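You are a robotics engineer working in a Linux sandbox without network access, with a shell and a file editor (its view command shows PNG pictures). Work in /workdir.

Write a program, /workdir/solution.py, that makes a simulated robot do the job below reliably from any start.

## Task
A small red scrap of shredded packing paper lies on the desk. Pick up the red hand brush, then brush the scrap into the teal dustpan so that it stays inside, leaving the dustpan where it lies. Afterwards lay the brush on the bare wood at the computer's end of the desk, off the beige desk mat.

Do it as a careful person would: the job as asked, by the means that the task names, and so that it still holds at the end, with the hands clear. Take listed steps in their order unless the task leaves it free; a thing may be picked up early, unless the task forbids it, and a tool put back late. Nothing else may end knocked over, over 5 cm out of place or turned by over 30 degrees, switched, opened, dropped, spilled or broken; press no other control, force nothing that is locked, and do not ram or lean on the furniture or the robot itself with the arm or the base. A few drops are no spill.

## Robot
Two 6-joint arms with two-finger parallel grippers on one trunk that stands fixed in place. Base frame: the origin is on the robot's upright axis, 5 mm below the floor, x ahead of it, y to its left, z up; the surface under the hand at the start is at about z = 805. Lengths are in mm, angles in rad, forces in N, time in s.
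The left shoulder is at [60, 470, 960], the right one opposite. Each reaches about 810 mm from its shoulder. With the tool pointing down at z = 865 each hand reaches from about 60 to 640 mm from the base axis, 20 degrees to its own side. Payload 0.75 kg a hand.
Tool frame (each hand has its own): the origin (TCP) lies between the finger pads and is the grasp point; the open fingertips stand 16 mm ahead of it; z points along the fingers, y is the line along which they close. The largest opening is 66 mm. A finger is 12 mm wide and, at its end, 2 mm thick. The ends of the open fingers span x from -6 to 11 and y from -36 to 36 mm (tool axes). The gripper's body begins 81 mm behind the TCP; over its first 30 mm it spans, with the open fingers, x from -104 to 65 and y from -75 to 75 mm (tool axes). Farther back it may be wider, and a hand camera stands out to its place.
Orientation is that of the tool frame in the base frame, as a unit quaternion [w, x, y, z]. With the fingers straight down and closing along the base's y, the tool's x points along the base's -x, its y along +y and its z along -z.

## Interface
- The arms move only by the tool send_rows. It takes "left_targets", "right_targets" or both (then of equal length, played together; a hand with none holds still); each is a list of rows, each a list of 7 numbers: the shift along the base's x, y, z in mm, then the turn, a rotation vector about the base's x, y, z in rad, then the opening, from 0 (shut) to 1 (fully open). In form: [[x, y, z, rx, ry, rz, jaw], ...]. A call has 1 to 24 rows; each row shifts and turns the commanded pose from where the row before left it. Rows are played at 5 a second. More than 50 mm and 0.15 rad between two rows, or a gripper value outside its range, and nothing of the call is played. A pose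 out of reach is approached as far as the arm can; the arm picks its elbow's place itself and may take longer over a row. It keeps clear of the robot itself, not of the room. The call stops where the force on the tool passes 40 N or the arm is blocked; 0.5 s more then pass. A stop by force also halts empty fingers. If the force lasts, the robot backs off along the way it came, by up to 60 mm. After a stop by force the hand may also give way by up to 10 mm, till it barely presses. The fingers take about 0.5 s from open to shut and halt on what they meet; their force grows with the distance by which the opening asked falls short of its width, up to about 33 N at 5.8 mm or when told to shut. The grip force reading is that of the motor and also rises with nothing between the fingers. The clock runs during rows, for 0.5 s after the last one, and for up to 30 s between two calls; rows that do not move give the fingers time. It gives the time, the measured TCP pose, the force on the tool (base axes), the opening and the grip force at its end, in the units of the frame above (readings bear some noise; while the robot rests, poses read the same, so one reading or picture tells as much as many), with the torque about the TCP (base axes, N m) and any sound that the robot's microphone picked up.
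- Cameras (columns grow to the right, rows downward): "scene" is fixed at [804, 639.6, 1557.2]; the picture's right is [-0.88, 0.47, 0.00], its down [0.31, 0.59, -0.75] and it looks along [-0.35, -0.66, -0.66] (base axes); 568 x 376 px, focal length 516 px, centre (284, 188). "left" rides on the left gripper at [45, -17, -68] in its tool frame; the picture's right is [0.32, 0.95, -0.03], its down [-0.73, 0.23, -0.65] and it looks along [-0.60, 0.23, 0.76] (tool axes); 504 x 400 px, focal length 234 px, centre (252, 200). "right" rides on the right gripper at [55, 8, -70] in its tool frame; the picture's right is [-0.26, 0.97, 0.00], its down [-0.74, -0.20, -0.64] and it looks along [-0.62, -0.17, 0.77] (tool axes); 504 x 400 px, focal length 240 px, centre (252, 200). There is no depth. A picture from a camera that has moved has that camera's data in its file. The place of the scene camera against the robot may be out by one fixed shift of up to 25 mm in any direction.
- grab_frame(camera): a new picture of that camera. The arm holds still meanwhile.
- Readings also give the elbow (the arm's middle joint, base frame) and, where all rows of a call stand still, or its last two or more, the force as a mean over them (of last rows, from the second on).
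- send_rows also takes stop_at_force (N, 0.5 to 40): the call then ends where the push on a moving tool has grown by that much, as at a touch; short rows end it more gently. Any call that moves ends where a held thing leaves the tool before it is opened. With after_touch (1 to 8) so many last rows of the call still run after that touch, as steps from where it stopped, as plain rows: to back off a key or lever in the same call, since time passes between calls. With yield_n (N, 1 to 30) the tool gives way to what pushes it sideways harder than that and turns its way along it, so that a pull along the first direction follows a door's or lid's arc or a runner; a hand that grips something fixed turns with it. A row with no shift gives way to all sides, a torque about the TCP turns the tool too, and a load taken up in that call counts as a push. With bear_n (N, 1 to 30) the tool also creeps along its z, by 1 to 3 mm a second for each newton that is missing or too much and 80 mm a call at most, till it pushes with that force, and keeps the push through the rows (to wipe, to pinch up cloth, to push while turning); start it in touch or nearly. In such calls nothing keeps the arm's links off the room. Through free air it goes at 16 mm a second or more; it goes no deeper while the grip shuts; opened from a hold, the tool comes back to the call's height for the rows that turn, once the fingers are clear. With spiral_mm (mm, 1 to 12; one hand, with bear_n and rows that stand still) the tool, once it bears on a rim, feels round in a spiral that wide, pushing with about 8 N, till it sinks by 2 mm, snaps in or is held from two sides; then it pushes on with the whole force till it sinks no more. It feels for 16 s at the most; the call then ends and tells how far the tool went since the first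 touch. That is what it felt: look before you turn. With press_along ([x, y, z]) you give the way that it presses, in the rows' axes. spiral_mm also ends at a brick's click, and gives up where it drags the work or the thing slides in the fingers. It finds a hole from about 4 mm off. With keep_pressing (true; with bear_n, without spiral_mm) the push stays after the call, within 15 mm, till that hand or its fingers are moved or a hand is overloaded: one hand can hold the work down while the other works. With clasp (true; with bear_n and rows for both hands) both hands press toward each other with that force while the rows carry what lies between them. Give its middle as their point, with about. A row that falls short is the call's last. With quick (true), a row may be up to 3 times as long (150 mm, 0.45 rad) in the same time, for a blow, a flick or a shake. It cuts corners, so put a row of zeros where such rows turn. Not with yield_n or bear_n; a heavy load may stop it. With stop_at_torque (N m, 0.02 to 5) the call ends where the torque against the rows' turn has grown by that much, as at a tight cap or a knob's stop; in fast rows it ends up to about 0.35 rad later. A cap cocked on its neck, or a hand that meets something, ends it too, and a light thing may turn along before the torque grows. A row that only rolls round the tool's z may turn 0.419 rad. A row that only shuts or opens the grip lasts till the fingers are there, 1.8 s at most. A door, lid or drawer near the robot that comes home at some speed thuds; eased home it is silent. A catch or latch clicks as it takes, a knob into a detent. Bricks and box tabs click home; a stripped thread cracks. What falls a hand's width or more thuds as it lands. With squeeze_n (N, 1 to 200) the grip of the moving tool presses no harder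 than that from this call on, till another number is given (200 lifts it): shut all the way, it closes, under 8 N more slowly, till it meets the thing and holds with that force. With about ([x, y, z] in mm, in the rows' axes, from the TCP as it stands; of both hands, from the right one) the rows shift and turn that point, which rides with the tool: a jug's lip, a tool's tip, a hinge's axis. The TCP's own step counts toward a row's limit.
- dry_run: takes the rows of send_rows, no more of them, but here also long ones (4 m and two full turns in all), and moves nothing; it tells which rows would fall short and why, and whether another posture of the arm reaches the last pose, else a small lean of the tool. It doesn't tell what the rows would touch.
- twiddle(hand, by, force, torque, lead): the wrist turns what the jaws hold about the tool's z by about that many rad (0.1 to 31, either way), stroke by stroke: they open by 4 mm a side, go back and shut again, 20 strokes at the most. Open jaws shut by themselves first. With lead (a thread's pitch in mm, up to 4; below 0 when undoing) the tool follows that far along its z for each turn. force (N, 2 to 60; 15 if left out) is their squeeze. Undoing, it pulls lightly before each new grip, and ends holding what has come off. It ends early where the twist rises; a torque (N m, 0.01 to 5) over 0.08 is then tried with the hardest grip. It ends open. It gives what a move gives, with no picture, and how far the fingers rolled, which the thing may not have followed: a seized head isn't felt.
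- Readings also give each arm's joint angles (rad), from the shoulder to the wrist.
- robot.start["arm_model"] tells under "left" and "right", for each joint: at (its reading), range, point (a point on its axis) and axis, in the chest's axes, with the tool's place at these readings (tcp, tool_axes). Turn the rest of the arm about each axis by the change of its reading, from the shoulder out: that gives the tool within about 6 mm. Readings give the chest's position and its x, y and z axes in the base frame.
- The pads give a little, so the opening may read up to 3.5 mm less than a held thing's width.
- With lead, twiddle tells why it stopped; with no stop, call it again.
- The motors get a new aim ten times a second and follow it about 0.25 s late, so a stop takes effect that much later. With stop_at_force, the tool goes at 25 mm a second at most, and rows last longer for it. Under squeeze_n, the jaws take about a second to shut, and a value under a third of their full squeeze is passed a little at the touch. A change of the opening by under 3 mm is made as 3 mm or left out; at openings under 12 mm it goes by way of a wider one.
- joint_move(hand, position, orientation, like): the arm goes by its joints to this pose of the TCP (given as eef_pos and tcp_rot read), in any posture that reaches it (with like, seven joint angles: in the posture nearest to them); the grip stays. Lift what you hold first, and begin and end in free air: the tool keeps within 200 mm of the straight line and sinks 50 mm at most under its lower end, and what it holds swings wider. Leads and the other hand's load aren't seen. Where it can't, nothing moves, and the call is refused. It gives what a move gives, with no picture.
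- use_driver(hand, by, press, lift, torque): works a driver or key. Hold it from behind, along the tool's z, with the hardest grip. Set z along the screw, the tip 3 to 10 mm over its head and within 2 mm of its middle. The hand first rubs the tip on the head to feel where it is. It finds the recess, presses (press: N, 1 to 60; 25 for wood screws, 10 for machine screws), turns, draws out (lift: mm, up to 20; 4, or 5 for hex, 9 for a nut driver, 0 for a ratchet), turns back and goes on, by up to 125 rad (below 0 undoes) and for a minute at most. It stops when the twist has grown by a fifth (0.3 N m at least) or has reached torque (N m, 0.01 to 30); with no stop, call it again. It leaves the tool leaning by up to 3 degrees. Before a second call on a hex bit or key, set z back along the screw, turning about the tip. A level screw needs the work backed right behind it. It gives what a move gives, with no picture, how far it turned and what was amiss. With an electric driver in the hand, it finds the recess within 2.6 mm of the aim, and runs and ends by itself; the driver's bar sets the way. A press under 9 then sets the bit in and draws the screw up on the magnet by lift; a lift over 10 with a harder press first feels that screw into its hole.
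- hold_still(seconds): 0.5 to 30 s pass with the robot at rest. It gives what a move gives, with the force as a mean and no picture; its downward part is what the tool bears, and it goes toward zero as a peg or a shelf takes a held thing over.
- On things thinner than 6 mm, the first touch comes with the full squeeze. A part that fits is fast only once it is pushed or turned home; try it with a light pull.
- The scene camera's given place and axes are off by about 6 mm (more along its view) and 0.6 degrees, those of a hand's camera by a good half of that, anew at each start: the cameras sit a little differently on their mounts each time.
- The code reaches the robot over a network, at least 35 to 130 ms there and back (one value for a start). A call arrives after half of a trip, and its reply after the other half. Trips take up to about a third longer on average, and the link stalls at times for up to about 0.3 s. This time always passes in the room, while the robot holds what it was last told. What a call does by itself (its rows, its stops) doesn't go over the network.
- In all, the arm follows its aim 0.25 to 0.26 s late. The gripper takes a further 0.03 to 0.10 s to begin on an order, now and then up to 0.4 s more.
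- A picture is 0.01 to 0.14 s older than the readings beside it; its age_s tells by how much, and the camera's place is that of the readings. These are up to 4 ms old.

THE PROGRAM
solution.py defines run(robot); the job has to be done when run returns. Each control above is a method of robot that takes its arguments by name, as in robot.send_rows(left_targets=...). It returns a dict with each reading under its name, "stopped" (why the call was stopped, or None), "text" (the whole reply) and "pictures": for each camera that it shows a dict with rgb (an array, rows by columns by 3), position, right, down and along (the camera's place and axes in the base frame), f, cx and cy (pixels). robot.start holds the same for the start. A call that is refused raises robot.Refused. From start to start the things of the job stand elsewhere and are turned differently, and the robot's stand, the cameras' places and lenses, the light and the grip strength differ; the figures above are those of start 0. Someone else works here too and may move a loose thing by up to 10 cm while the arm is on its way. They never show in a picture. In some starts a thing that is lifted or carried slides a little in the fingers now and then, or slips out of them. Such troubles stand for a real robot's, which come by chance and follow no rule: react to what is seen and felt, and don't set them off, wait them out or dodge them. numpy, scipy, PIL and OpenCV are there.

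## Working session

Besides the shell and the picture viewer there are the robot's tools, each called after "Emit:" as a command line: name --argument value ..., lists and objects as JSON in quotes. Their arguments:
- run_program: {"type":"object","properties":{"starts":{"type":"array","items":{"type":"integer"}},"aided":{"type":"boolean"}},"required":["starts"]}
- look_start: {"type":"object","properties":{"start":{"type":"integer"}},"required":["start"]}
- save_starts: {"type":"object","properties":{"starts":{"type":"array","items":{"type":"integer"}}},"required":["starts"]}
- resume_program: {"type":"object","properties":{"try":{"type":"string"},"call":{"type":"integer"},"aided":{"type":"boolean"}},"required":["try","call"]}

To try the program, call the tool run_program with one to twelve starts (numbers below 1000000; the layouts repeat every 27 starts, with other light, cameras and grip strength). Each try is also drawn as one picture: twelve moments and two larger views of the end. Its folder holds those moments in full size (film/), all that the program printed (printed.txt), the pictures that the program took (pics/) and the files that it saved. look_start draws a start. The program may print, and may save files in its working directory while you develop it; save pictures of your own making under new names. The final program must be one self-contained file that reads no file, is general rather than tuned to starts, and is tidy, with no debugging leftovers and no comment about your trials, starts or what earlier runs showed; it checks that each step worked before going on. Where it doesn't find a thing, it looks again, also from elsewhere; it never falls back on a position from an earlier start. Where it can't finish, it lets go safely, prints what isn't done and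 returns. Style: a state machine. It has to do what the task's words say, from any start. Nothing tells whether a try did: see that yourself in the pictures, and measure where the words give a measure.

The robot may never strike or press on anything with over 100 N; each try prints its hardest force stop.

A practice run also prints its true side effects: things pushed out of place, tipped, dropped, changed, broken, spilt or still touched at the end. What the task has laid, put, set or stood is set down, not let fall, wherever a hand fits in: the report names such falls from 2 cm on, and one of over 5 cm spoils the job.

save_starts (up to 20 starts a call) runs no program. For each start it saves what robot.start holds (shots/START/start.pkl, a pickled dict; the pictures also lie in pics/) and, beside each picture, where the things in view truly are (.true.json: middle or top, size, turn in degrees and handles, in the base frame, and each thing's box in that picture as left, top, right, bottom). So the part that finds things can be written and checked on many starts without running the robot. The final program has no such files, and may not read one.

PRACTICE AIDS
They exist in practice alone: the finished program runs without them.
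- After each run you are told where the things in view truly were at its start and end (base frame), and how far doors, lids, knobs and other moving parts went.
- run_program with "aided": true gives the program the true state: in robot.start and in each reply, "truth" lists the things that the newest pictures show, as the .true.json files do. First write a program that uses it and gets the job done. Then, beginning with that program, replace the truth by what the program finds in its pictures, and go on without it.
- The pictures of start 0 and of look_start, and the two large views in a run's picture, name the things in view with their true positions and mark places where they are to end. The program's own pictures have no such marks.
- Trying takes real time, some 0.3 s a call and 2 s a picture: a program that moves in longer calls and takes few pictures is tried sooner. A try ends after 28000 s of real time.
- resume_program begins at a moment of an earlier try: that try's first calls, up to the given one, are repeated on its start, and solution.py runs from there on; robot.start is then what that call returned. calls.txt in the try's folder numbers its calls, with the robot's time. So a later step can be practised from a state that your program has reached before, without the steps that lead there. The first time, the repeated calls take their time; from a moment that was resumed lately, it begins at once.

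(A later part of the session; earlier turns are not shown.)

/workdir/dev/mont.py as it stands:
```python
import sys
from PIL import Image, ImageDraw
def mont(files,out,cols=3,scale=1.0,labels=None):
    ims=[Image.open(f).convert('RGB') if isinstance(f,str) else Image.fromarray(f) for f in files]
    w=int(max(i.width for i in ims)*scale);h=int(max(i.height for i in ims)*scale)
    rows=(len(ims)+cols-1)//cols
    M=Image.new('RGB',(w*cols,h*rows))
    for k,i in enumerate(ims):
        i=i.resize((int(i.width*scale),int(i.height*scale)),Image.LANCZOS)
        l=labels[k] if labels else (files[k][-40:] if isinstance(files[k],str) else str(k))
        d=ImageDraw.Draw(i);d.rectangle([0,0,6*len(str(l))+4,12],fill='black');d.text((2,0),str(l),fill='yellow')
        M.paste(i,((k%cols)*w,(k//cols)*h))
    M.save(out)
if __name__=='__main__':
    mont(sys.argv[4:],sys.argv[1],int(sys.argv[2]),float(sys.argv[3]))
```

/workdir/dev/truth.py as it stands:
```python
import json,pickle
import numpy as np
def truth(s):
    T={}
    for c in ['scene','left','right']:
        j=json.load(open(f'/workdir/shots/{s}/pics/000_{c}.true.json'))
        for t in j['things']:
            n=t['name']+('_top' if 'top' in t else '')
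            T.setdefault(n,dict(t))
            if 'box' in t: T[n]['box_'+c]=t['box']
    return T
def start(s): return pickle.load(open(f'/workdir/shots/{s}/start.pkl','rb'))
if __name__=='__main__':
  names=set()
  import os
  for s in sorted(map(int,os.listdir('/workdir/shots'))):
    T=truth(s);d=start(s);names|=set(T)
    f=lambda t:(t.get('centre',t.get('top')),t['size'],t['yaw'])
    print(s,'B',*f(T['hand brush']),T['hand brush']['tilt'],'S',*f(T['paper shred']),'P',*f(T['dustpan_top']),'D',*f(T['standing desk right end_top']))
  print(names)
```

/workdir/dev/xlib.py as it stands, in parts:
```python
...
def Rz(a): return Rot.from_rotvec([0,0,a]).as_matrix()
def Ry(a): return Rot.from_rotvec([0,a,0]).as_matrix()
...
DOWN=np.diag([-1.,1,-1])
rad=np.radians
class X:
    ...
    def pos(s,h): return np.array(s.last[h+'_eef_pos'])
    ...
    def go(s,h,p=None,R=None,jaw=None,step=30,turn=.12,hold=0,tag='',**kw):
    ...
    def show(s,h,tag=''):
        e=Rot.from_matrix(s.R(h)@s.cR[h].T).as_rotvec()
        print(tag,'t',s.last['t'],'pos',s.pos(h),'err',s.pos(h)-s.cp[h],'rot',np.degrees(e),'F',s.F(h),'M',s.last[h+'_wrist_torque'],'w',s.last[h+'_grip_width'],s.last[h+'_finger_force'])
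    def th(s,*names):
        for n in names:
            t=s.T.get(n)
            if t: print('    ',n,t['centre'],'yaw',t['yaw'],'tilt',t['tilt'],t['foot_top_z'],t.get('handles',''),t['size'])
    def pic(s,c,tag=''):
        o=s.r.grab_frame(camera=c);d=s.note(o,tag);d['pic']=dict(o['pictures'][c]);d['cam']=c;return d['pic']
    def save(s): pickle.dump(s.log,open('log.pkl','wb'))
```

View /workdir/dev/m.png

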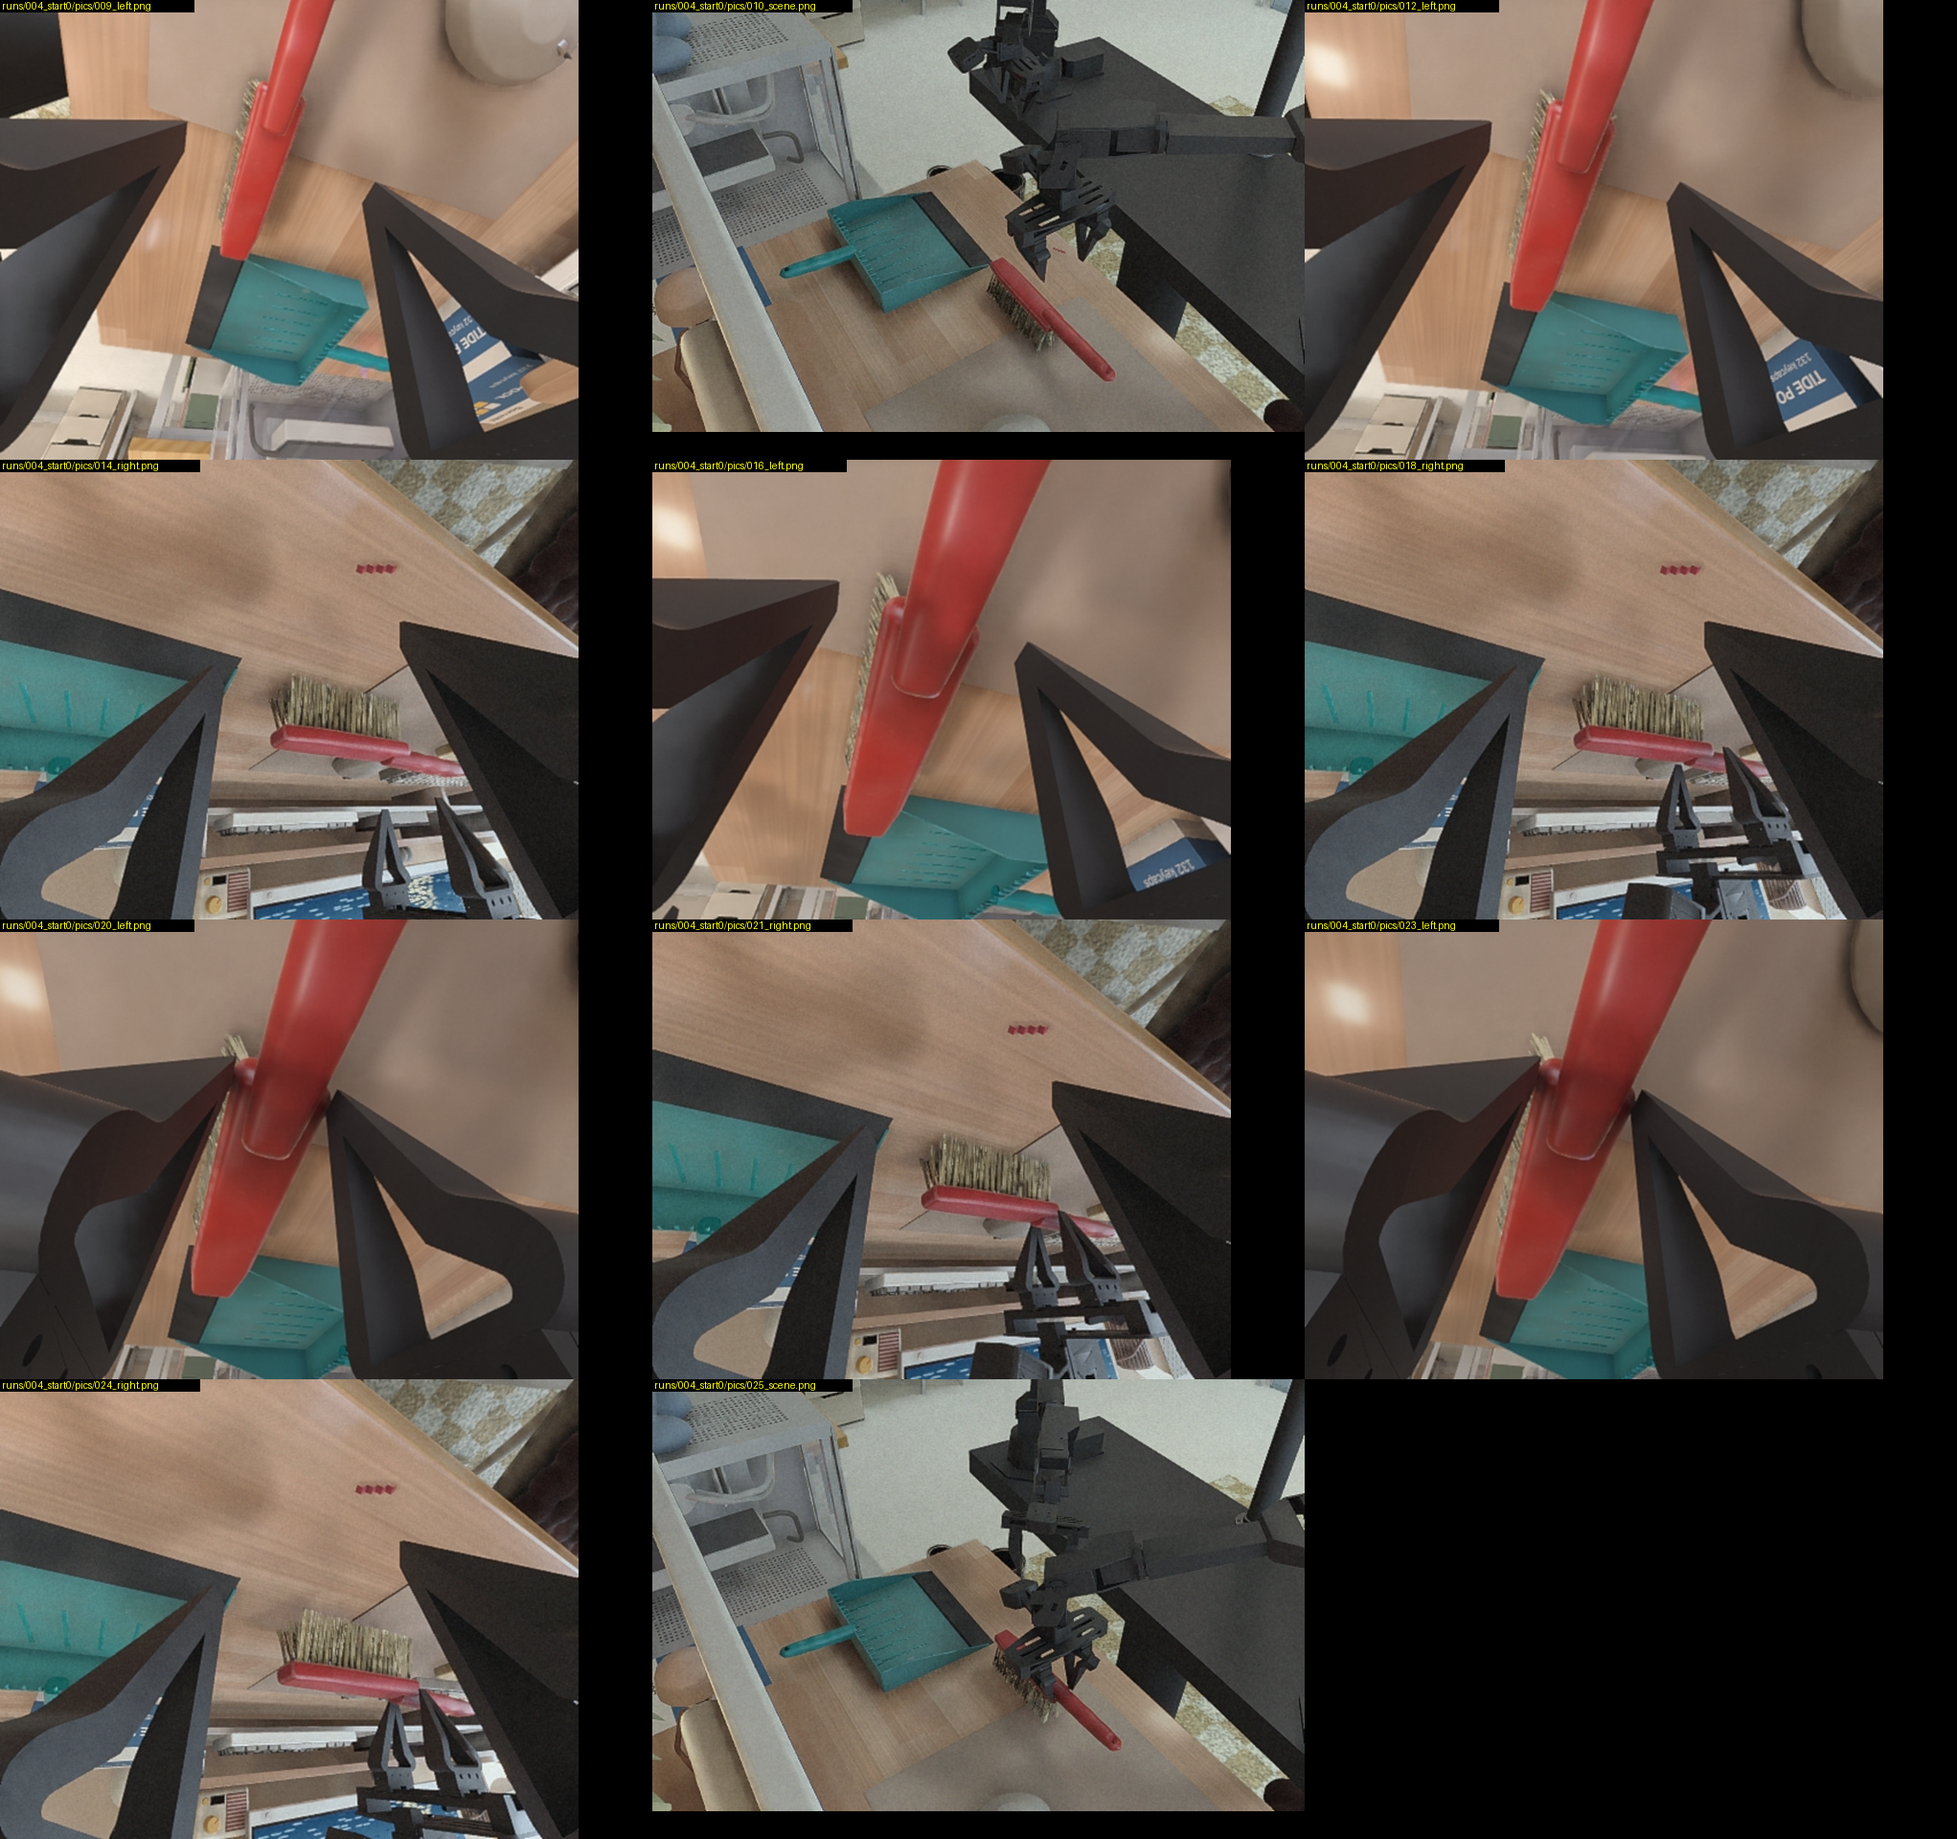

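```bash
cd /workdir; cat > dev/kin.py <<'E'
import numpy as np
from scipy.spatial.transform import Rotation as Rot
def rv2R(w):
    t=np.linalg.norm(w)
    if t<1e-12: return np.eye(3)
    k=np.asarray(w)/t;K=np.array([[0,-k[2],k[1]],[k[2],0,-k[0]],[-k[1],k[0],0]])
    return np.eye(3)+np.sin(t)*K+(1-np.cos(t))*K@K
def R2rv(R): return Rot.from_matrix(R).as_rotvec()
class Kin:
    J=[0,1,3,4,5,6]
    def __init__(s,start,h):
        m=start['arm_model'][h];c=np.array(start['chest position'])
        s.q0=np.array(m['at'])[s.J];s.pt=np.array(m['point'])[s.J]+c;s.ax=np.array(m['axis'])[s.J];s.ax/=np.linalg.norm(s.ax,axis=1)[:,None]
        s.rng=np.array(m['range'])[s.J];s.tcp=np.array(m['tcp'])+c
        U,_,V=np.linalg.svd(np.array(m['tool_axes']).T);s.R0=U@V
    def fk(s,q,jac=False):
        R=np.eye(3);t=np.zeros(3);A=[];P=[]
        for i in range(6):
            A.append(R@s.ax[i]);P.append(R@s.pt[i]+t)
            Q=rv2R(s.ax[i]*(q[i]-s.q0[i]));t=t+R@(s.pt[i]-Q@s.pt[i]);R=R@Q
        p=R@s.tcp+t;R=R@s.R0
        if not jac: return p,R
        A=np.array(A);P=np.array(P)
        return p,R,np.vstack([np.cross(A,p-P).T,A.T])
    def ik(s,p,R,q):
        q=np.array(q,float)
        for i in range(60):
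            a,B,J=s.fk(q,True);e=np.r_[p-a,200*R2rv(R@B.T)];J[3:]*=200
            if np.linalg.norm(e)<.01: break
            d=np.linalg.solve(J.T@J+4*np.eye(6),J.T@e);d*=min(1,.3/np.abs(d).max())
            q=np.clip(q+d,s.rng[:,0],s.rng[:,1])
        return q,np.linalg.norm(e)
E
cat > dev/lag.py <<'E'
import sys,pickle;sys.path.insert(0,'/workdir/dev')
from kin import *
from xlib import q2R
from truth import start
L=pickle.load(open(sys.argv[1]+'/log.pkl','rb'));h=sys.argv[2]
K=Kin(L[0] if 'arm_model' in L[0] else start(0),h)
np.set_printoptions(precision=2,suppress=True,linewidth=200)
prev=None
for d in L:
    if 'left_eef_pos' not in d: continue
    q=np.array(d[h+'_joint angles'])[K.J];p,R,J=K.fk(q,True)
    qc,e=K.ik(d['cp'][h],d['cR'][h],q)
    tau=J[:3].T@np.array(d[h+'_contact_force'])/1000+J[3:].T@np.array(d[h+'_wrist_torque'])
    if prev is None: prev=q
    print((p-d[h+'_eef_pos']).round(1),'dq',((q-prev)*1000).round(),'lag',((qc-q)*1000).round(),'tau',tau)
    prev=q
E
python3 dev/lag.py runs/004_start0 left
cat > dev/e2.py <<'E'
def run(robot):
    x=X(robot)
    import sys;sys.path.insert(0,'/workdir/dev')
    from kin import Kin
    rs=np.random.RandomState(1)
    for h,sg in (('left',1),):
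        K=Kin(robot.start,h)
        x.go('right',[200,-330,1050])
        for p,R in (([400,200,950],Rz(-1.5)@DOWN),([600,100,950],Rz(-.7)@Ry(-.6)@DOWN)):
            x.go(h,p,R);q,_=K.ik(np.array(p,float),R,np.array(x.last[h+'_joint angles'])[K.J])
            for k in list(range(0,5))+list(range(4,-5,-1))+list(range(-4,5,2)):
                qq=q+k*np.array([.012,-.012,.02,.02,.02,.02])
                x.go(h,*K.fk(qq))
    x.save()
E
cat dev/xlib.py dev/e2.py > solution.py
```

```text
[ 0.  -0.   0.1] dq [0. 0. 0. 0. 0. 0.] lag [-0. -1.  1.  1. -2. -0.] tau [-0.19 -0.36 -0.69 -0.08 -0.34  0.03]
[0.4 0.3 0.1] dq [-171. -232.  325.    0.  -77. -170.] lag [  1. -17.  13.  -1. -13.   1.] tau [ 0.64  0.03 -5.09  0.28 -3.23  0.  ]
[ 0.1 -0.2 -0.3] dq [0. 0. 3. 0. 0. 0.] lag [  1. -17.  10.  -1. -13.   1.] tau [ 0.19 -0.23 -5.12  0.03 -3.09  0.02]
[ 0.1 -0.2 -0.3] dq [0. 0. 0. 0. 0. 0.] lag [  1. -17.  10.  -1. -13.   1.] tau [ 0.16 -0.09 -4.93  0.01 -3.03  0.04]
[ 0.1 -0.2 -0.3] dq [0. 0. 0. 0. 0. 0.] lag [  1. -17.  10.  -1. -13.   1.] tau [ 0.19 -0.56 -5.35  0.06 -3.05  0.02]
[ 0.4 -0.1  0. ] dq [ -145.   357.  -438.    19.    66. -1625.] lag [  5.  -1.  12. -20. -29.   2.] tau [0.3  2.14 6.07 0.19 3.65 0.05]
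[-0.3  0.2  0. ] dq [  -3.   41.  147.    0. -193.   -8.] lag [  8.   1.  32. -20. -46.  11.] tau [-0.01 -2.85 -2.48  0.15 -0.31  0.06]
[ 0.  -0.1  0.1] dq [ 0.  0.  1.  0. -4.  0.] lag [  8.   1.  31. -20. -42.  11.] tau [ 0.11 -3.4  -2.61  0.2  -0.15  0.08]
[ 0.1 -0.1 -0.1] dq [   0.   54.   91.    0. -143.    0.] lag [  8.   6.  19. -20. -37.  11.] tau [ 0.03 -2.98 -2.62  0.11 -0.37  0.04]
[-0.2  0.  -0.2] dq [ 0.  0.  2.  0. -2.  0.] lag [  8.   6.  17. -20. -35.  11.] tau [-0.28 -3.12 -2.84 -0.   -0.47  0.02]
[ 0.3  0.5 -0.4] dq [  1.  -9. -56.  -2. 121.   0.] lag [  7. -44.  -6. -18. -18.  11.] tau [ 0.37  5.05  2.75  0.   -0.53  0.02]
```

Emit:
run_program --starts '[0,1]' --aided true

```text
start 0: the program ran to its end; ended at 37 s after 41 calls; force stops 0; side effects: none; picture: runs/005_start0/film.png
truly, at the start (base frame, mm): hand brush middle [453.0, 196.0, 847.0], turned -85.0 degrees; paper shred middle [324.0, 40.0, 807.0], turned 122.0 degrees; dustpan top [582.0, -103.0, 810.0], turned -177.0 degrees; standing desk right end top [563.0, -57.0, 805.0], turned -85.0 degrees; desk down button middle [303.0, -152.0, 742.0], slid to -0.0 (shut 0.0, open 2.0); desk up button middle [301.0, -123.0, 742.0], slid to -0.0 (shut 0.0, open 2.0); desk sitting height button middle [306.0, -181.0, 742.0], slid to -0.0 (shut 0.0, open 2.0); desk standing height button middle [308.0, -210.0, 742.0], slid to -0.0 (shut 0.0, open 2.0); dustpan middle [620.0, -101.0, 837.0], turned -177.0 degrees; mouse middle [594.0, 328.0, 828.0], turned -97.0 degrees; computer glass door middle [590.0, -445.0, 930.0], turned to 0.0 degrees (shut 0.0, open 100.0)
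truly, at the end (base frame, mm): hand brush middle [453.0, 196.0, 847.0], turned -85.0 degrees; paper shred middle [324.0, 40.0, 807.0], turned 122.0 degrees; dustpan top [582.0, -103.0, 810.0], turned -177.0 degrees; standing desk right end top [563.0, -57.0, 805.0], turned -85.0 degrees; dustpan middle [620.0, -101.0, 837.0], turned -177.0 degrees; mouse middle [594.0, 328.0, 828.0], turned -97.0 degrees; mini radio power button middle [856.0, 152.0, 982.0], slid to -0.0 (shut 0.0, open 2.0); desk standing height button middle [308.0, -210.0, 742.0], slid to -0.0 (shut 0.0, open 2.0); spare keyboard middle [814.0, 314.0, 895.0], turned -85.0 degrees; desk sitting height button middle [306.0, -181.0, 742.0], slid to -0.0 (shut 0.0, open 2.0); mini radio middle [885.0, 190.0, 1001.0], turned -85.0 degrees; desk up button middle [301.0, -123.0, 742.0], slid to -0.0 (shut 0.0, open 2.0); keycap box middle [903.0, -22.0, 859.0], turned -85.0 degrees; desk down button middle [303.0, -152.0, 742.0], slid to -0.0 (shut 0.0, open 2.0); toadstool figure middle [880.0, 189.0, 1105.0], turned -65.0 degrees; desk keyboard second shift key middle [590.0, 490.0, 834.0], slid to -0.0 (shut 0.0, open 4.0)
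truly, parts that move: desk down button slides from 0 (shut) to 2 (open) mm: -0 at the start, -0 to -0 on the way, -0 at the end; desk up button slides from 0 (shut) to 2 (open) mm: -0 at the start, -0 to -0 on the way, -0 at the end; desk sitting height button slides from 0 (shut) to 2 (open) mm: -0 at the start, -0 to -0 on the way, -0 at the end; desk standing height button slides from 0 (shut) to 2 (open) mm: -0 at the start, -0 to -0 on the way, -0 at the end; computer glass door turns from 0 (shut) to 100 (open) degrees: 0 at the start, 0 to 0 on the way, 0 at the end; desk keyboard menu key slides from 0 (shut) to 4 (open) mm: -0 at the start, -0 to -0 on the way, -0 at the end; desk keyboard second shift key slides from 0 (shut) to 4 (open) mm: -0 at the start, -0 to -0 on the way, -0 at the end; desk keyboard slash key slides from 0 (shut) to 4 (open) mm: -0 at the start, -0 to -0 on the way, -0 at the end

start 1: the program ran to its end; ended at 38 s after 41 calls; force stops 0; side effects: none; picture: runs/005_start1/film.png
truly, at the start (base frame, mm): hand brush middle [414.0, 236.0, 844.0], turned -84.0 degrees; paper shred middle [320.0, -16.0, 804.0], turned -54.0 degrees; dustpan top [525.0, -73.0, 807.0], turned 174.0 degrees; standing desk right end top [530.0, -14.0, 802.0], turned -84.0 degrees; desk up button middle [269.0, -86.0, 739.0], slid to -0.0 (shut 0.0, open 2.0); desk down button middle [272.0, -115.0, 739.0], slid to -0.0 (shut 0.0, open 2.0); desk sitting height button middle [275.0, -144.0, 739.0], slid to -0.0 (shut 0.0, open 2.0); desk standing height button middle [278.0, -173.0, 739.0], slid to -0.0 (shut 0.0, open 2.0); dustpan middle [563.0, -78.0, 834.0], turned 174.0 degrees
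truly, at the end (base frame, mm): hand brush middle [414.0, 236.0, 844.0], turned -84.0 degrees; paper shred middle [320.0, -16.0, 804.0], turned -54.0 degrees; dustpan middle [563.0, -78.0, 834.0], turned 174.0 degrees; mouse middle [552.0, 372.0, 825.0], turned -96.0 degrees; keycap box middle [862.0, 33.0, 856.0], turned -80.0 degrees; monitor power button middle [786.0, 314.0, 1014.0], slid to -0.0 (shut 0.0, open 2.0); spare keyboard middle [773.0, 363.0, 892.0], turned -84.0 degrees; desk standing height button middle [278.0, -173.0, 739.0], slid to -0.0 (shut 0.0, open 2.0); desk sitting height button middle [275.0, -144.0, 739.0], slid to -0.0 (shut 0.0, open 2.0); desk up button middle [269.0, -86.0, 739.0], slid to -0.0 (shut 0.0, open 2.0); desk down button middle [272.0, -115.0, 739.0], slid to -0.0 (shut 0.0, open 2.0); computer glass door middle [566.0, -402.0, 928.0], turned to 0.0 degrees (shut 0.0, open 100.0)
truly, parts that move: desk up button slides from 0 (shut) to 2 (open) mm: -0 at the start, -0 to -0 on the way, -0 at the end; desk down button slides from 0 (shut) to 2 (open) mm: -0 at the start, -0 to -0 on the way, -0 at the end; desk sitting height button slides from 0 (shut) to 2 (open) mm: -0 at the start, -0 to -0 on the way, -0 at the end; desk standing height button slides from 0 (shut) to 2 (open) mm: -0 at the start, -0 to -0 on the way, -0 at the end; computer glass door turns from 0 (shut) to 100 (open) degrees: 0 at the start, 0 to 0 on the way, 0 at the end; desk keyboard menu key slides from 0 (shut) to 4 (open) mm: -0 at the start, -0 to -0 on the way, -0 at the end; desk keyboard second shift key slides from 0 (shut) to 4 (open) mm: -0 at the start, -0 to -0 on the way, -0 at the end; desk keyboard function key slides from 0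 (shut) to 4 (open) mm: -0 at the start, -0 to -0 on the way, -0 at the end
```

```bash
cd /workdir; python3 dev/lag.py runs/005_start0 left | sed 's/.*dq//; s/\. / /g; s/  */ /g'; echo; python3 dev/lag.py runs/005_start1 left | sed 's/.*dq//; s/\. / /g; s/  */ /g' | tail -20; python3 -c "import matplotlib" ; python3 -c "import cv2,scipy,numpy;print(cv2.__version__,scipy.__version__,numpy.__version__)"
```

```text
 [0 0 0 0 0 0.] lag [-0 -1 1 1 -2 -0.] tau [-0.19 -0.36 -0.69 -0.08 -0.34 0.03]
 [0 0 0 0 0 0.] lag [-0 -1 1 1 -2 -0.] tau [ 0.19 -0.01 0.07 0.04 -0.18 0 ]
 [ -241 8 195 21 -213 -1737.] lag [ 8 6 17 -22 -28 7.] tau [ 0.13 -1.84 -0.9 0 0.39 -0.02]
 [ 0 6 0 0 0 -4.] lag [ 8 0 17 -22 -28 11.] tau [ 0.1 -0.7 1.21 0.1 1.08 0.08]
 [ 9 0 20 16 10 14.] lag [ 11 -12 17 -18 -18 17.] tau [-0.22 -1.46 -3.61 -0.17 -2.21 -0.05]
 [14 0 14 17 23 20.] lag [ 9 -24 23 -15 -21 17.] tau [-0.45 -0.89 -4.27 -0.21 -2.98 -0.02]
 [12 -2 22 19 19 24.] lag [ 9 -34 21 -14 -20 13.] tau [-0.61 -0.23 -5.44 -0.28 -4.14 -0.07]
 [ 11 -14 25 21 19 21.] lag [ 10 -32 16 -15 -19 12.] tau [-0.54 -0.6 -5.36 -0.19 -3.84 -0.05]
 [ 1 -2 1 2 0 0.] lag [ 9 -30 15 -17 -19 12.] tau [-0.02 -0.14 -4.37 0.07 -3.2 -0.04]
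 [ -8 0 -10 -14 -8 -12.] lag [ 5 -18 5 -23 -31 4.] tau [0.25 2.09 3.2 0.11 1.51 0.06]
 [-14 0 -16 -16 -19 -25.] lag [ 7 -6 1 -27 -32 9.] tau [0.28 1.54 4.21 0.14 2.55 0.07]
 [-11 0 -19 -22 -20 -22.] lag [ 6 6 0 -25 -32 11.] tau [0.35 1.06 5.04 0.2 3.44 0.05]
 [-16 9 -17 -20 -22 -18.] lag [ 10 9 -3 -25 -30 9.] tau [0.98 1.23 5.25 0.54 3.53 0.06]
 [ -8 14 -20 -15 -18 -24.] lag [ 6 7 -3 -30 -32 13.] tau [0.48 0.82 5.04 0.34 3.61 0.08]
 [ -9 10 -21 -26 -21 -18.] lag [ 3 9 -2 -24 -31 11.] tau [-0.1 1.12 5.29 0.14 3.66 0.09]
 [-14 14 -26 -20 -10 -22.] lag [ 5 7 4 -24 -41 13.] tau [-0.08 1.67 5.51 0.17 3.64 0.02]
 [-12 14 -21 -15 -25 -23.] lag [ 5 5 5 -29 -36 16.] tau [-0.06 1.06 5.25 0.22 3.75 0.04]
 [ 0 2 -1 -4 0 0.] lag [ 5 3 6 -25 -36 16.] tau [-0.17 1.15 5.32 0.24 3.72 0.06]
 [16 0 29 37 27 31.] lag [ 13 -21 17 -22 -23 25.] tau [-0.38 -0.53 -4.17 -0.36 -3.15 -0.07]
 [27 -7 35 33 40 46.] lag [ 10 -38 22 -15 -23 19.] tau [-0.14 -0.2 -5.39 -0.2 -4.17 -0.09]
 [ 23 -30 47 38 35 45.] lag [ 11 -32 15 -13 -18 14.] tau [-0.34 -0.5 -5.56 -0.19 -4.09 -0.08]
 [ 23 -26 42 41 38 42.] lag [ 12 -30 13 -14 -16 12.] tau [-0.08 -0.07 -5.39 0.08 -4.14 -0.04]
 [-133 428 -630 24 -515 578.] lag [ 6 20 -36 -29 -5 27.] tau [ 0.36 2.27 6.26 -0.08 4.74 0 ]
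 [ 0 3 -5 -2 -2 1.] lag [ 6 17 -31 -27 -3 26.] tau [0.81 1.67 5.84 0.09 4.61 0.03]
 [ 9 0 5 12 7 20.] lag [ 9 5 -16 -19 10 26.] tau [-0.25 -1.9 -2.66 -0.13 -1.77 -0.12]
 [14 2 11 20 23 28.] lag [ 7 -9 -7 -19 7 18.] tau [-0.24 -1.5 -3.56 -0.03 -2.7 -0.09]
 [14 0 10 10 26 28.] lag [ 5 -21 3 -9 1 10.] tau [-0.5 -1.69 -4.65 -0.08 -3.56 -0.12]
 [ 7 0 21 30 21 8.] lag [ 10 -33 2 -19 -0 22.] tau [-1.12 -0.65 -5.4 -0.19 -4.61 -0.13]
 [0 0 4 0 0 0.] lag [ 10 -33 -2 -19 -0 22.] tau [-1.05 -0.7 -5.65 -0.11 -4.77 -0.13]
 [ -7 0 -6 -16 -14 -8.] lag [ 5 -21 -16 -23 -6 10.] tau [-0.05 3.7 4.03 -0.09 2.23 0.11]
 [-12 -2 -26 -17 -14 -28.] lag [ 5 -7 -10 -26 -12 18.] tau [-0.14 3.02 4.99 -0.16 3.34 0.06]
 [-11 0 -21 -18 -19 -13.] lag [ 4 5 -9 -28 -13 11.] tau [0.68 1.97 6.06 0.04 4.73 0.09]
 [-12 11 -17 -19 -21 -28.] lag [ 4 6 -12 -29 -12 19.] tau [0.67 2.46 6.45 0.13 4.88 0.13]
 [-12 5 -9 -21 -28 -13.] lag [ 4 13 -23 -28 -4 12.] tau [0.03 1.95 6.11 0.01 4.75 0.15]
 [-14 19 -33 -12 -9 -32.] lag [ 6 6 -10 -36 -15 24.] tau [0.14 2.26 6.23 0.07 4.75 0.15]
 [-11 12 -21 -28 -19 -10.] lag [ 5 6 -9 -28 -16 14.] tau [0.27 1.05 5.5 0.19 4.65 0.15]
 [-12 16 -23 -16 -21 -27.] lag [ 5 2 -6 -32 -15 21.] tau [0.61 2.33 6 0.25 4.66 0.15]
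 [ 0 0 0 -3 -3 0.] lag [ 5 2 -6 -29 -12 21.] tau [0.13 0.68 3.69 0.08 3.22 0.08]
 [21 0 19 35 35 35.] lag [ 8 -22 15 -24 -7 26.] tau [-0.55 -2.39 -4.53 -0.19 -3.3 -0.11]
 [21 2 44 38 35 39.] lag [ 11 -48 11 -22 -2 27.] tau [-0.08 -0.66 -6.33 0 -5.47 -0.12]
 [ 26 -28 38 37 42 43.] lag [ 9 -44 13 -19 -4 24.] tau [-0.28 -0.74 -6.23 0 -5.33 -0.12]
 [ 23 -33 60 41 27 39.] lag [ 10 -35 -7 -20 9 25.] tau [-0.61 -0.34 -5.62 -0.08 -4.88 -0.15]

 [-133 433 -637 26 -509 584.] lag [ 8 16 -28 -29 -14 26.] tau [0.86 1.58 5.43 0.12 4.27 0.05]
 [ 0 4 -3 0 -4 2.] lag [ 8 11 -25 -29 -10 24.] tau [0.55 1.46 5.45 0.03 4.32 0.05]
 [ 9 0 2 9 14 23.] lag [ 11 -0 -7 -18 -4 21.] tau [-0.04 -2.66 -2.56 -0.06 -1.35 -0.1 ]
 [12 0 19 22 21 16.] lag [ 11 -13 -6 -20 -5 25.] tau [-0.39 -1.52 -3.92 -0.08 -2.94 -0.12]
 [14 0 16 11 21 29.] lag [ 9 -25 -2 -11 -6 16.] tau [-1.2 -0.83 -4.26 -0.27 -3.53 -0.11]
 [11 -2 26 26 14 14.] lag [ 10 -35 -8 -17 0 22.] tau [-0.93 -0.59 -5.58 -0.12 -4.71 -0.12]
 [ 0 -2 3 0 0 0.] lag [ 10 -33 -11 -17 0 22.] tau [-1.05 -0.33 -5.48 -0.13 -4.71 -0.09]
 [ -7 0 -10 -12 -10 -8.] lag [ 5 -21 -21 -25 -10 10.] tau [0.32 3.17 3.21 0.01 1.7 0.09]
 [-11 0 -23 -18 -25 -27.] lag [ 4 -9 -18 -27 -5 17.] tau [-0.09 0.76 0.37 0.11 0.17 0.1 ]
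 [ -8 0 -21 -29 -19 -10.] lag [ 0 4 -17 -18 -6 7.] tau [0.75 1.7 5.06 0.14 3.89 0.11]
 [-16 4 -9 -11 -24 -32.] lag [ 4 11 -28 -27 -2 19.] tau [0.29 1.13 4.38 0.09 3.49 0.09]
 [ -9 15 -29 -22 -11 -13.] lag [ 1 9 -19 -25 -11 12.] tau [-0.03 1.29 4.94 0.01 3.97 0.08]
 [-14 18 -32 -20 -10 -18.] lag [ 3 3 -7 -25 -21 10.] tau [0.28 1.26 5.2 0.08 4.26 0.09]
 [-14 8 -12 -15 -33 -28.] lag [ 5 7 -15 -30 -8 18.] tau [-0.06 1.22 4.59 0.03 3.68 0.08]
 [ -8 14 -23 -25 -11 -16.] lag [ 1 5 -12 -25 -17 14.] tau [0.61 1.03 5.06 0.22 4.25 0.08]
 [-2 0 0 0 -3 -3.] lag [ 3 5 -12 -25 -14 17.] tau [ 0.02 1.64 5.22 -0 4.16 0.05]
 [19 0 20 35 33 35.] lag [ 8 -20 8 -20 -7 22.] tau [-0.08 -1.24 -3.06 -0.1 -2.36 -0.1 ]
 [24 0 47 35 29 43.] lag [ 8 -44 1 -15 4 19.] tau [-0.32 0.15 -5.3 -0.08 -4.82 -0.07]
 [ 25 -27 45 40 41 39.] lag [ 7 -41 -4 -15 3 20.] tau [-0.96 -0.12 -5.15 -0.17 -4.53 -0.07]
 [ 23 -32 47 39 34 40.] lag [ 8 -33 -11 -14 9 20.] tau [-0.97 -0.67 -5.65 -0.12 -4.75 -0.09]
4.12.0 1.16.1 2.3.5Traceback (most recent call last):
  File "<string>", line 1, in <module>
    import matplotlib
ModuleNotFoundError: No module named 'matplotlib'
```

```bash
cd /workdir; python3 - <<'E'
import pickle
L=pickle.load(open('runs/004_start0/log.pkl','rb'))
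for d in L[-6:]:
    tr=d['truth'];print(type(tr),d.get('t'),d.get('cam'),[ (t['centre']) for t in (tr['things'] if isinstance(tr,dict) else tr) if t['name']=='hand brush'])
seen={}
for d in L:
    tr=d['truth']
    for t in (tr['things'] if isinstance(tr,dict) else tr): seen[t['name']]=t
for k,t in seen.items(): print(k,t.get('centre',t.get('top')),t.get('size'),t.get('yaw'))
E
cat > dev/e3.py <<'E'
def servo(x,h,p,R,n=3):
    p=np.array(p,float)
    x.go(h,p,R)
    for i in range(n):
        e=p-x.pos(h);w=Rot.from_matrix(R@x.R(h).T).as_rotvec()
        if np.linalg.norm(e)<2 and np.linalg.norm(w)<.01: break
        x.go(h,x.cp[h]+.8*e,Rot.from_rotvec(.8*w).as_matrix()@x.cR[h])
def run(robot):
    x=X(robot)
    B=x.T['hand brush'];c=np.array(B['centre']);a=rad(B['yaw']);u=np.array([np.cos(a),np.sin(a),0])
    g=c+u*40;g[2]=872
    R=Rz(a)@DOWN
    x.go('left',g+[0,0,100],R)
    x.go('right',[250,-110,880],Rz(rad(50))@Ry(rad(-30))@DOWN)
    servo(x,'left',g,R);x.show('left')
    x.go('left',jaw=0,hold=3);x.show('left');x.pic('left');x.th('hand brush')
    servo(x,'left',g+[0,0,40],R)
    servo(x,'left',[390,70,900],R);x.show('left');x.pic('right');x.th('hand brush')
    for i in range(14):
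        x.go('left',x.cp['left']-[0,0,6]);x.show('left');x.pic('right');x.th('hand brush')
    x.save()
E
cat dev/xlib.py dev/e3.py > solution.py
```

```text
<class 'list'> None left [[454.0, 196.0, 847.0]]
<class 'list'> None right [[454.0, 196.0, 847.0]]
<class 'list'> 15.3 None [[447.0, 200.0, 867.0]]
<class 'list'> None left [[447.0, 200.0, 867.0]]
<class 'list'> None right [[447.0, 200.0, 867.0]]
<class 'list'> None scene [[447.0, 200.0, 867.0]]
hand brush [447.0, 200.0, 867.0] [284.0, 36.0, 78.0] -86.0
paper shred [324.0, 40.0, 807.0] [25.0, 5.0, 3.0] 122.0
dustpan [620.0, -101.0, 837.0] [343.0, 245.0, 64.0] -177.0
standing desk right end [563.0, -57.0, 805.0] [340.0, 440.0] -85.0
desk down button [303.0, -152.0, 742.0] None None
desk up button [301.0, -123.0, 742.0] None None
desk sitting height button [306.0, -181.0, 742.0] None None
desk standing height button [308.0, -210.0, 742.0] None None
mouse [594.0, 328.0, 828.0] [93.0, 119.0, 40.0] -97.0
computer glass door [590.0, -445.0, 930.0] None None
desk keyboard menu key [570.0, 497.0, 835.0] None None
desk keyboard second shift key [590.0, 490.0, 834.0] None None
desk keyboard slash key [586.0, 525.0, 834.0] None None
wrist rest [456.0, 591.0, 817.0] [330.0, 85.0, 18.0] -83.0
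desk keyboard semicolon key [603.0, 537.0, 834.0] None None
desk keyboard second control key [572.0, 474.0, 835.0] None None
desk keyboard enter key [609.0, 487.0, 834.0] None None
desk keyboard backslash key [629.0, 482.0, 835.0] None None
desk keyboard backspace key [647.0, 489.0, 835.0] None None
desk keyboard close-bracket key [626.0, 506.0, 835.0] None None
mouse scroll wheel [623.0, 318.0, 835.0] None None
spare keyboard [814.0, 314.0, 895.0] [301.0, 111.0, 32.0] -85.0
mini radio [885.0, 190.0, 1001.0] [105.0, 60.0, 82.0] -85.0
desk mat [515.0, 601.0, 807.0] [880.0, 400.0, 3.0] -85.0
toadstool figure [880.0, 189.0, 1105.0] [65.0, 65.0, 125.0] -65.0
monitor power button [826.0, 265.0, 1017.0] None None
mini radio tuning dial [847.0, 162.0, 1016.0] None None
mini radio power button [856.0, 152.0, 982.0] None None
desk keyboard [595.0, 608.0, 817.0] [301.0, 111.0, 18.0] -83.0
desk keyboard space key [556.0, 615.0, 835.0] None None
```

Emit:
run_program --starts '[0]' --aided true

```text
start 0: the program ran to its end; ended at 27 s after 42 calls; force stops 0; side effects: hand brush is still touched; picture: runs/006_start0/film.png
truly, at the start (base frame, mm): hand brush middle [453.0, 196.0, 847.0], turned -85.0 degrees; paper shred middle [324.0, 40.0, 807.0], turned 122.0 degrees; dustpan top [582.0, -103.0, 810.0], turned -177.0 degrees; standing desk right end top [563.0, -57.0, 805.0], turned -85.0 degrees; desk down button middle [303.0, -152.0, 742.0], slid to -0.0 (shut 0.0, open 2.0); desk up button middle [301.0, -123.0, 742.0], slid to -0.0 (shut 0.0, open 2.0); desk sitting height button middle [306.0, -181.0, 742.0], slid to -0.0 (shut 0.0, open 2.0); desk standing height button middle [308.0, -210.0, 742.0], slid to -0.0 (shut 0.0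, open 2.0); dustpan middle [620.0, -101.0, 837.0], turned -177.0 degrees; mouse middle [594.0, 328.0, 828.0], turned -97.0 degrees; computer glass door middle [590.0, -445.0, 930.0], turned to 0.0 degrees (shut 0.0, open 100.0)
truly, at the end (base frame, mm): hand brush middle [416.0, 106.0, 841.0], turned -85.0 degrees; paper shred middle [324.0, 40.0, 807.0], turned 122.0 degrees; dustpan top [582.0, -103.0, 810.0], turned -177.0 degrees; standing desk right end top [563.0, -57.0, 805.0], turned -85.0 degrees; desk up button middle [301.0, -123.0, 742.0], slid to -0.0 (shut 0.0, open 2.0); desk down button middle [303.0, -152.0, 742.0], slid to -0.0 (shut 0.0, open 2.0); desk sitting height button middle [306.0, -181.0, 742.0], slid to -0.0 (shut 0.0, open 2.0); dustpan middle [620.0, -101.0, 837.0], turned -177.0 degrees; mouse middle [594.0, 328.0, 828.0], turned -97.0 degrees
truly, parts that move: desk down button slides from 0 (shut) to 2 (open) mm: -0 at the start, -0 to -0 on the way, -0 at the end; desk up button slides from 0 (shut) to 2 (open) mm: -0 at the start, -0 to -0 on the way, -0 at the end; desk sitting height button slides from 0 (shut) to 2 (open) mm: -0 at the start, -0 to -0 on the way, -0 at the end; desk standing height button slides from 0 (shut) to 2 (open) mm: -0 at the start, -0 to -0 on the way, -0 at the end; computer glass door turns from 0 (shut) to 100 (open) degrees: 0 at the start, 0 to 0 on the way, 0 at the end; desk keyboard menu key slides from 0 (shut) to 4 (open) mm: -0 at the start, -0 to -0 on the way, -0 at the end; desk keyboard second shift key slides from 0 (shut) to 4 (open) mm: -0 at the start, -0 to -0 on the way, -0 at the end; mini radio power button slides from 0 (shut) to 2 (open) mm: -0 at the start, -0 to -0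 on the way, -0 at the end
h [392.0, 107.0, 857.0] yaw -85.0 tilt 1 [817.0, 897.0] [[384.0, 191.0, 881.0]] [284.0, 36.0, 78.0]
 t 19.5 pos [392.   66.7 875.6] err [-1.2  0.8  4.9] rot [-0.4  1.7  0. ] F [ 3.  -2.2  4.1] M [0.22, 0.37, -0.04] w 35.6 32.9
     hand brush [392.0, 107.0, 851.0] yaw -85.0 tilt 1 [811.0, 890.0] [[384.0, 191.0, 875.0]] [284.0, 36.0, 78.0]
 t 20.3 pos [392.   66.5 868.5] err [-1.2  0.6  3.8] rot [-0.4  1.4  0. ] F [ 2.8 -2.1  3.5] M [0.23, 0.35, 0.02] w 35.6 32.9
     hand brush [392.0, 106.0, 844.0] yaw -85.0 tilt 1 [804.0, 884.0] [[384.0, 191.0, 868.0]] [284.0, 36.0, 78.0]
 t 21.2 pos [393.7  66.3 868.1] err [0.5 0.4 9.4] rot [-0.4  1.1  0. ] F [ 4.3 -4.5 11.4] M [0.63, 0.4, 0.0] w 35.6 33.6
     hand brush [394.0, 106.0, 844.0] yaw -85.0 tilt 2 [804.0, 884.0] [[386.0, 191.0, 868.0]] [284.0, 36.0, 78.0]
 t 22.0 pos [394.7  66.3 868.1] err [ 1.5  0.4 15.4] rot [-0.8  0.7 -0. ] F [  9.3 -10.1  18.7] M [0.78, 0.39, 0.05] w 35.6 33.0
     hand brush [395.0, 106.0, 844.0] yaw -85.0 tilt 2 [804.0, 884.0] [[387.0, 190.0, 868.0]] [284.0, 36.0, 78.0]
 t 22.8 pos [396.7  66.2 867.9] err [ 3.5  0.3 21.2] rot [-1.1  0.2  0.1] F [ 7.9 -6.6 22.3] M [0.78, 0.4, 0.02] w 35.6 33.0
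     hand brush [397.0, 106.0, 844.0] yaw -85.0 tilt 3 [804.0, 884.0] [[389.0, 190.0, 868.0]] [284.0, 36.0, 78.0]
 t 23.6 pos [400.1  66.3 868. ] err [ 6.9  0.4 27.3] rot [-1.5 -0.4  0.2] F [ 7.6 -6.6 28.1] M [0.8, 0.48, -0.03] w 35.6 33.4
     hand brush [400.0, 106.0, 844.0] yaw -85.0 tilt 3 [804.0, 884.0] [[392.0, 190.0, 868.0]] [284.0, 36.0, 78.0]
 t 24.4 pos [404.8  66.4 867.7] err [11.6  0.5 33. ] rot [-2.  -1.1  0.3] F [ 9.6 -4.  29.2] M [0.7, 0.46, 0.02] w 35.6 33.3
     hand brush [406.0, 106.0, 844.0] yaw -85.0 tilt 4 [804.0, 884.0] [[396.0, 191.0, 868.0]] [284.0, 36.0, 78.0]
 t 25.2 pos [408.9  66.8 866.9] err [15.7  0.9 38.2] rot [-2.5 -1.8  0.4] F [10.8 -5.  32.5] M [0.74, 0.46, -0.03] w 35.6 32.7
     hand brush [410.0, 106.0, 843.0] yaw -85.0 tilt 5 [803.0, 884.0] [[400.0, 191.0, 867.0]] [284.0, 36.0, 78.0]
 t 26.1 pos [412.1  66.9 865.9] err [18.9  1.  43.2] rot [-2.9 -2.4  0.5] F [ 9.4 -0.8 33.9] M [0.72, 0.49, -0.08] w 35.6 33.0
     hand brush [413.0, 106.0, 842.0] yaw -85.0 tilt 5 [801.0, 883.0] [[403.0, 191.0, 866.0]] [284.0, 36.0, 78.0]
 t 26.9 pos [414.2  66.9 865. ] err [21.   1.  48.3] rot [-3.2 -2.8  0.5] F [ 6.9  4.  33.5] M [0.72, 0.48, -0.11] w 35.6 33.2
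     hand brush [416.0, 106.0, 841.0] yaw -85.0 tilt 6 [800.0, 883.0] [[406.0, 191.0, 865.0]] [284.0, 36.0, 78.0]
```

```bash
cd /workdir; head -14 runs/006_start0/printed.txt; python3 - <<'E'
import sys;sys.path.insert(0,'dev')
from mont import mont
import glob
f=sorted(glob.glob('runs/006_start0/pics/*right.png'))
mont([f[-9],f[-1]],'dev/m.png',2,1.6)
E
```

```text
 t 7.7 pos [456.2 155.8 872.1] err [-0.1  0.4  5.5] rot [-0.6  1.4 -0.1] F [ 3.5 -2.3  5.4] M [0.14, 0.35, 0.0] w 65.9 0.0
 t 9.2 pos [456.  155.9 871.1] err [-0.3  0.5  4.5] rot [-0.7  1.3 -0.1] F [ 1.1 -1.   3.8] M [0.0, 0.11, 0.01] w 35.6 32.8
     hand brush [455.0, 196.0, 847.0] yaw -85.0 tilt 0 [808.0, 887.0] [[448.0, 280.0, 872.0]] [284.0, 36.0, 78.0]
 t 15.4 pos [390.2  69.7 899.7] err [-3.   3.8 -1. ] rot [0.2 2.1 0.1] F [-4.1  5.8 -0.2] M [0.19, 0.33, 0.0] w 35.6 33.0
     hand brush [390.0, 110.0, 876.0] yaw -85.0 tilt 1 [836.0, 916.0] [[382.0, 194.0, 901.0]] [284.0, 36.0, 78.0]
 t 16.2 pos [391.7  67.7 898.5] err [-1.5  1.8  3.8] rot [-0.3  1.6  0. ] F [ 3.3 -3.5  3.9] M [0.23, 0.37, 0.01] w 35.6 32.8
     hand brush [392.0, 108.0, 874.0] yaw -85.0 tilt 1 [834.0, 913.0] [[384.0, 192.0, 898.0]] [284.0, 36.0, 78.0]
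 t 17.0 pos [391.6  67.3 893. ] err [-1.6  1.4  4.3] rot [-0.3  1.5  0. ] F [ 2.3 -2.1  3.5] M [0.24, 0.37, -0.01] w 35.6 33.1
     hand brush [392.0, 107.0, 868.0] yaw -85.0 tilt 1 [828.0, 908.0] [[384.0, 192.0, 892.0]] [284.0, 36.0, 78.0]
 t 17.8 pos [391.6  67.1 886.6] err [-1.6  1.2  3.9] rot [-0.3  1.6  0. ] F [ 2.1 -2.3  3.6] M [0.2, 0.36, -0.03] w 35.6 33.1
     hand brush [392.0, 107.0, 862.0] yaw -85.0 tilt 1 [823.0, 902.0] [[384.0, 191.0, 886.0]] [284.0, 36.0, 78.0]
 t 18.6 pos [391.7  66.9 881.2] err [-1.5  1.   4.5] rot [-0.3  1.5  0. ] F [ 3.5 -3.2  4.8] M [0.2, 0.34, 0.03] w 35.6 33.1
     hand brush [392.0, 107.0, 857.0] yaw -85.0 tilt 1 [817.0, 897.0] [[384.0, 191.0, 881.0]] [284.0, 36.0, 78.0]
 t 19.5 pos [392.   66.7 875.6] err [-1.2  0.8  4.9] rot [-0.4  1.7  0. ] F [ 3.  -2.2  4.1] M [0.22, 0.37, -0.04] w 35.6 32.9
```

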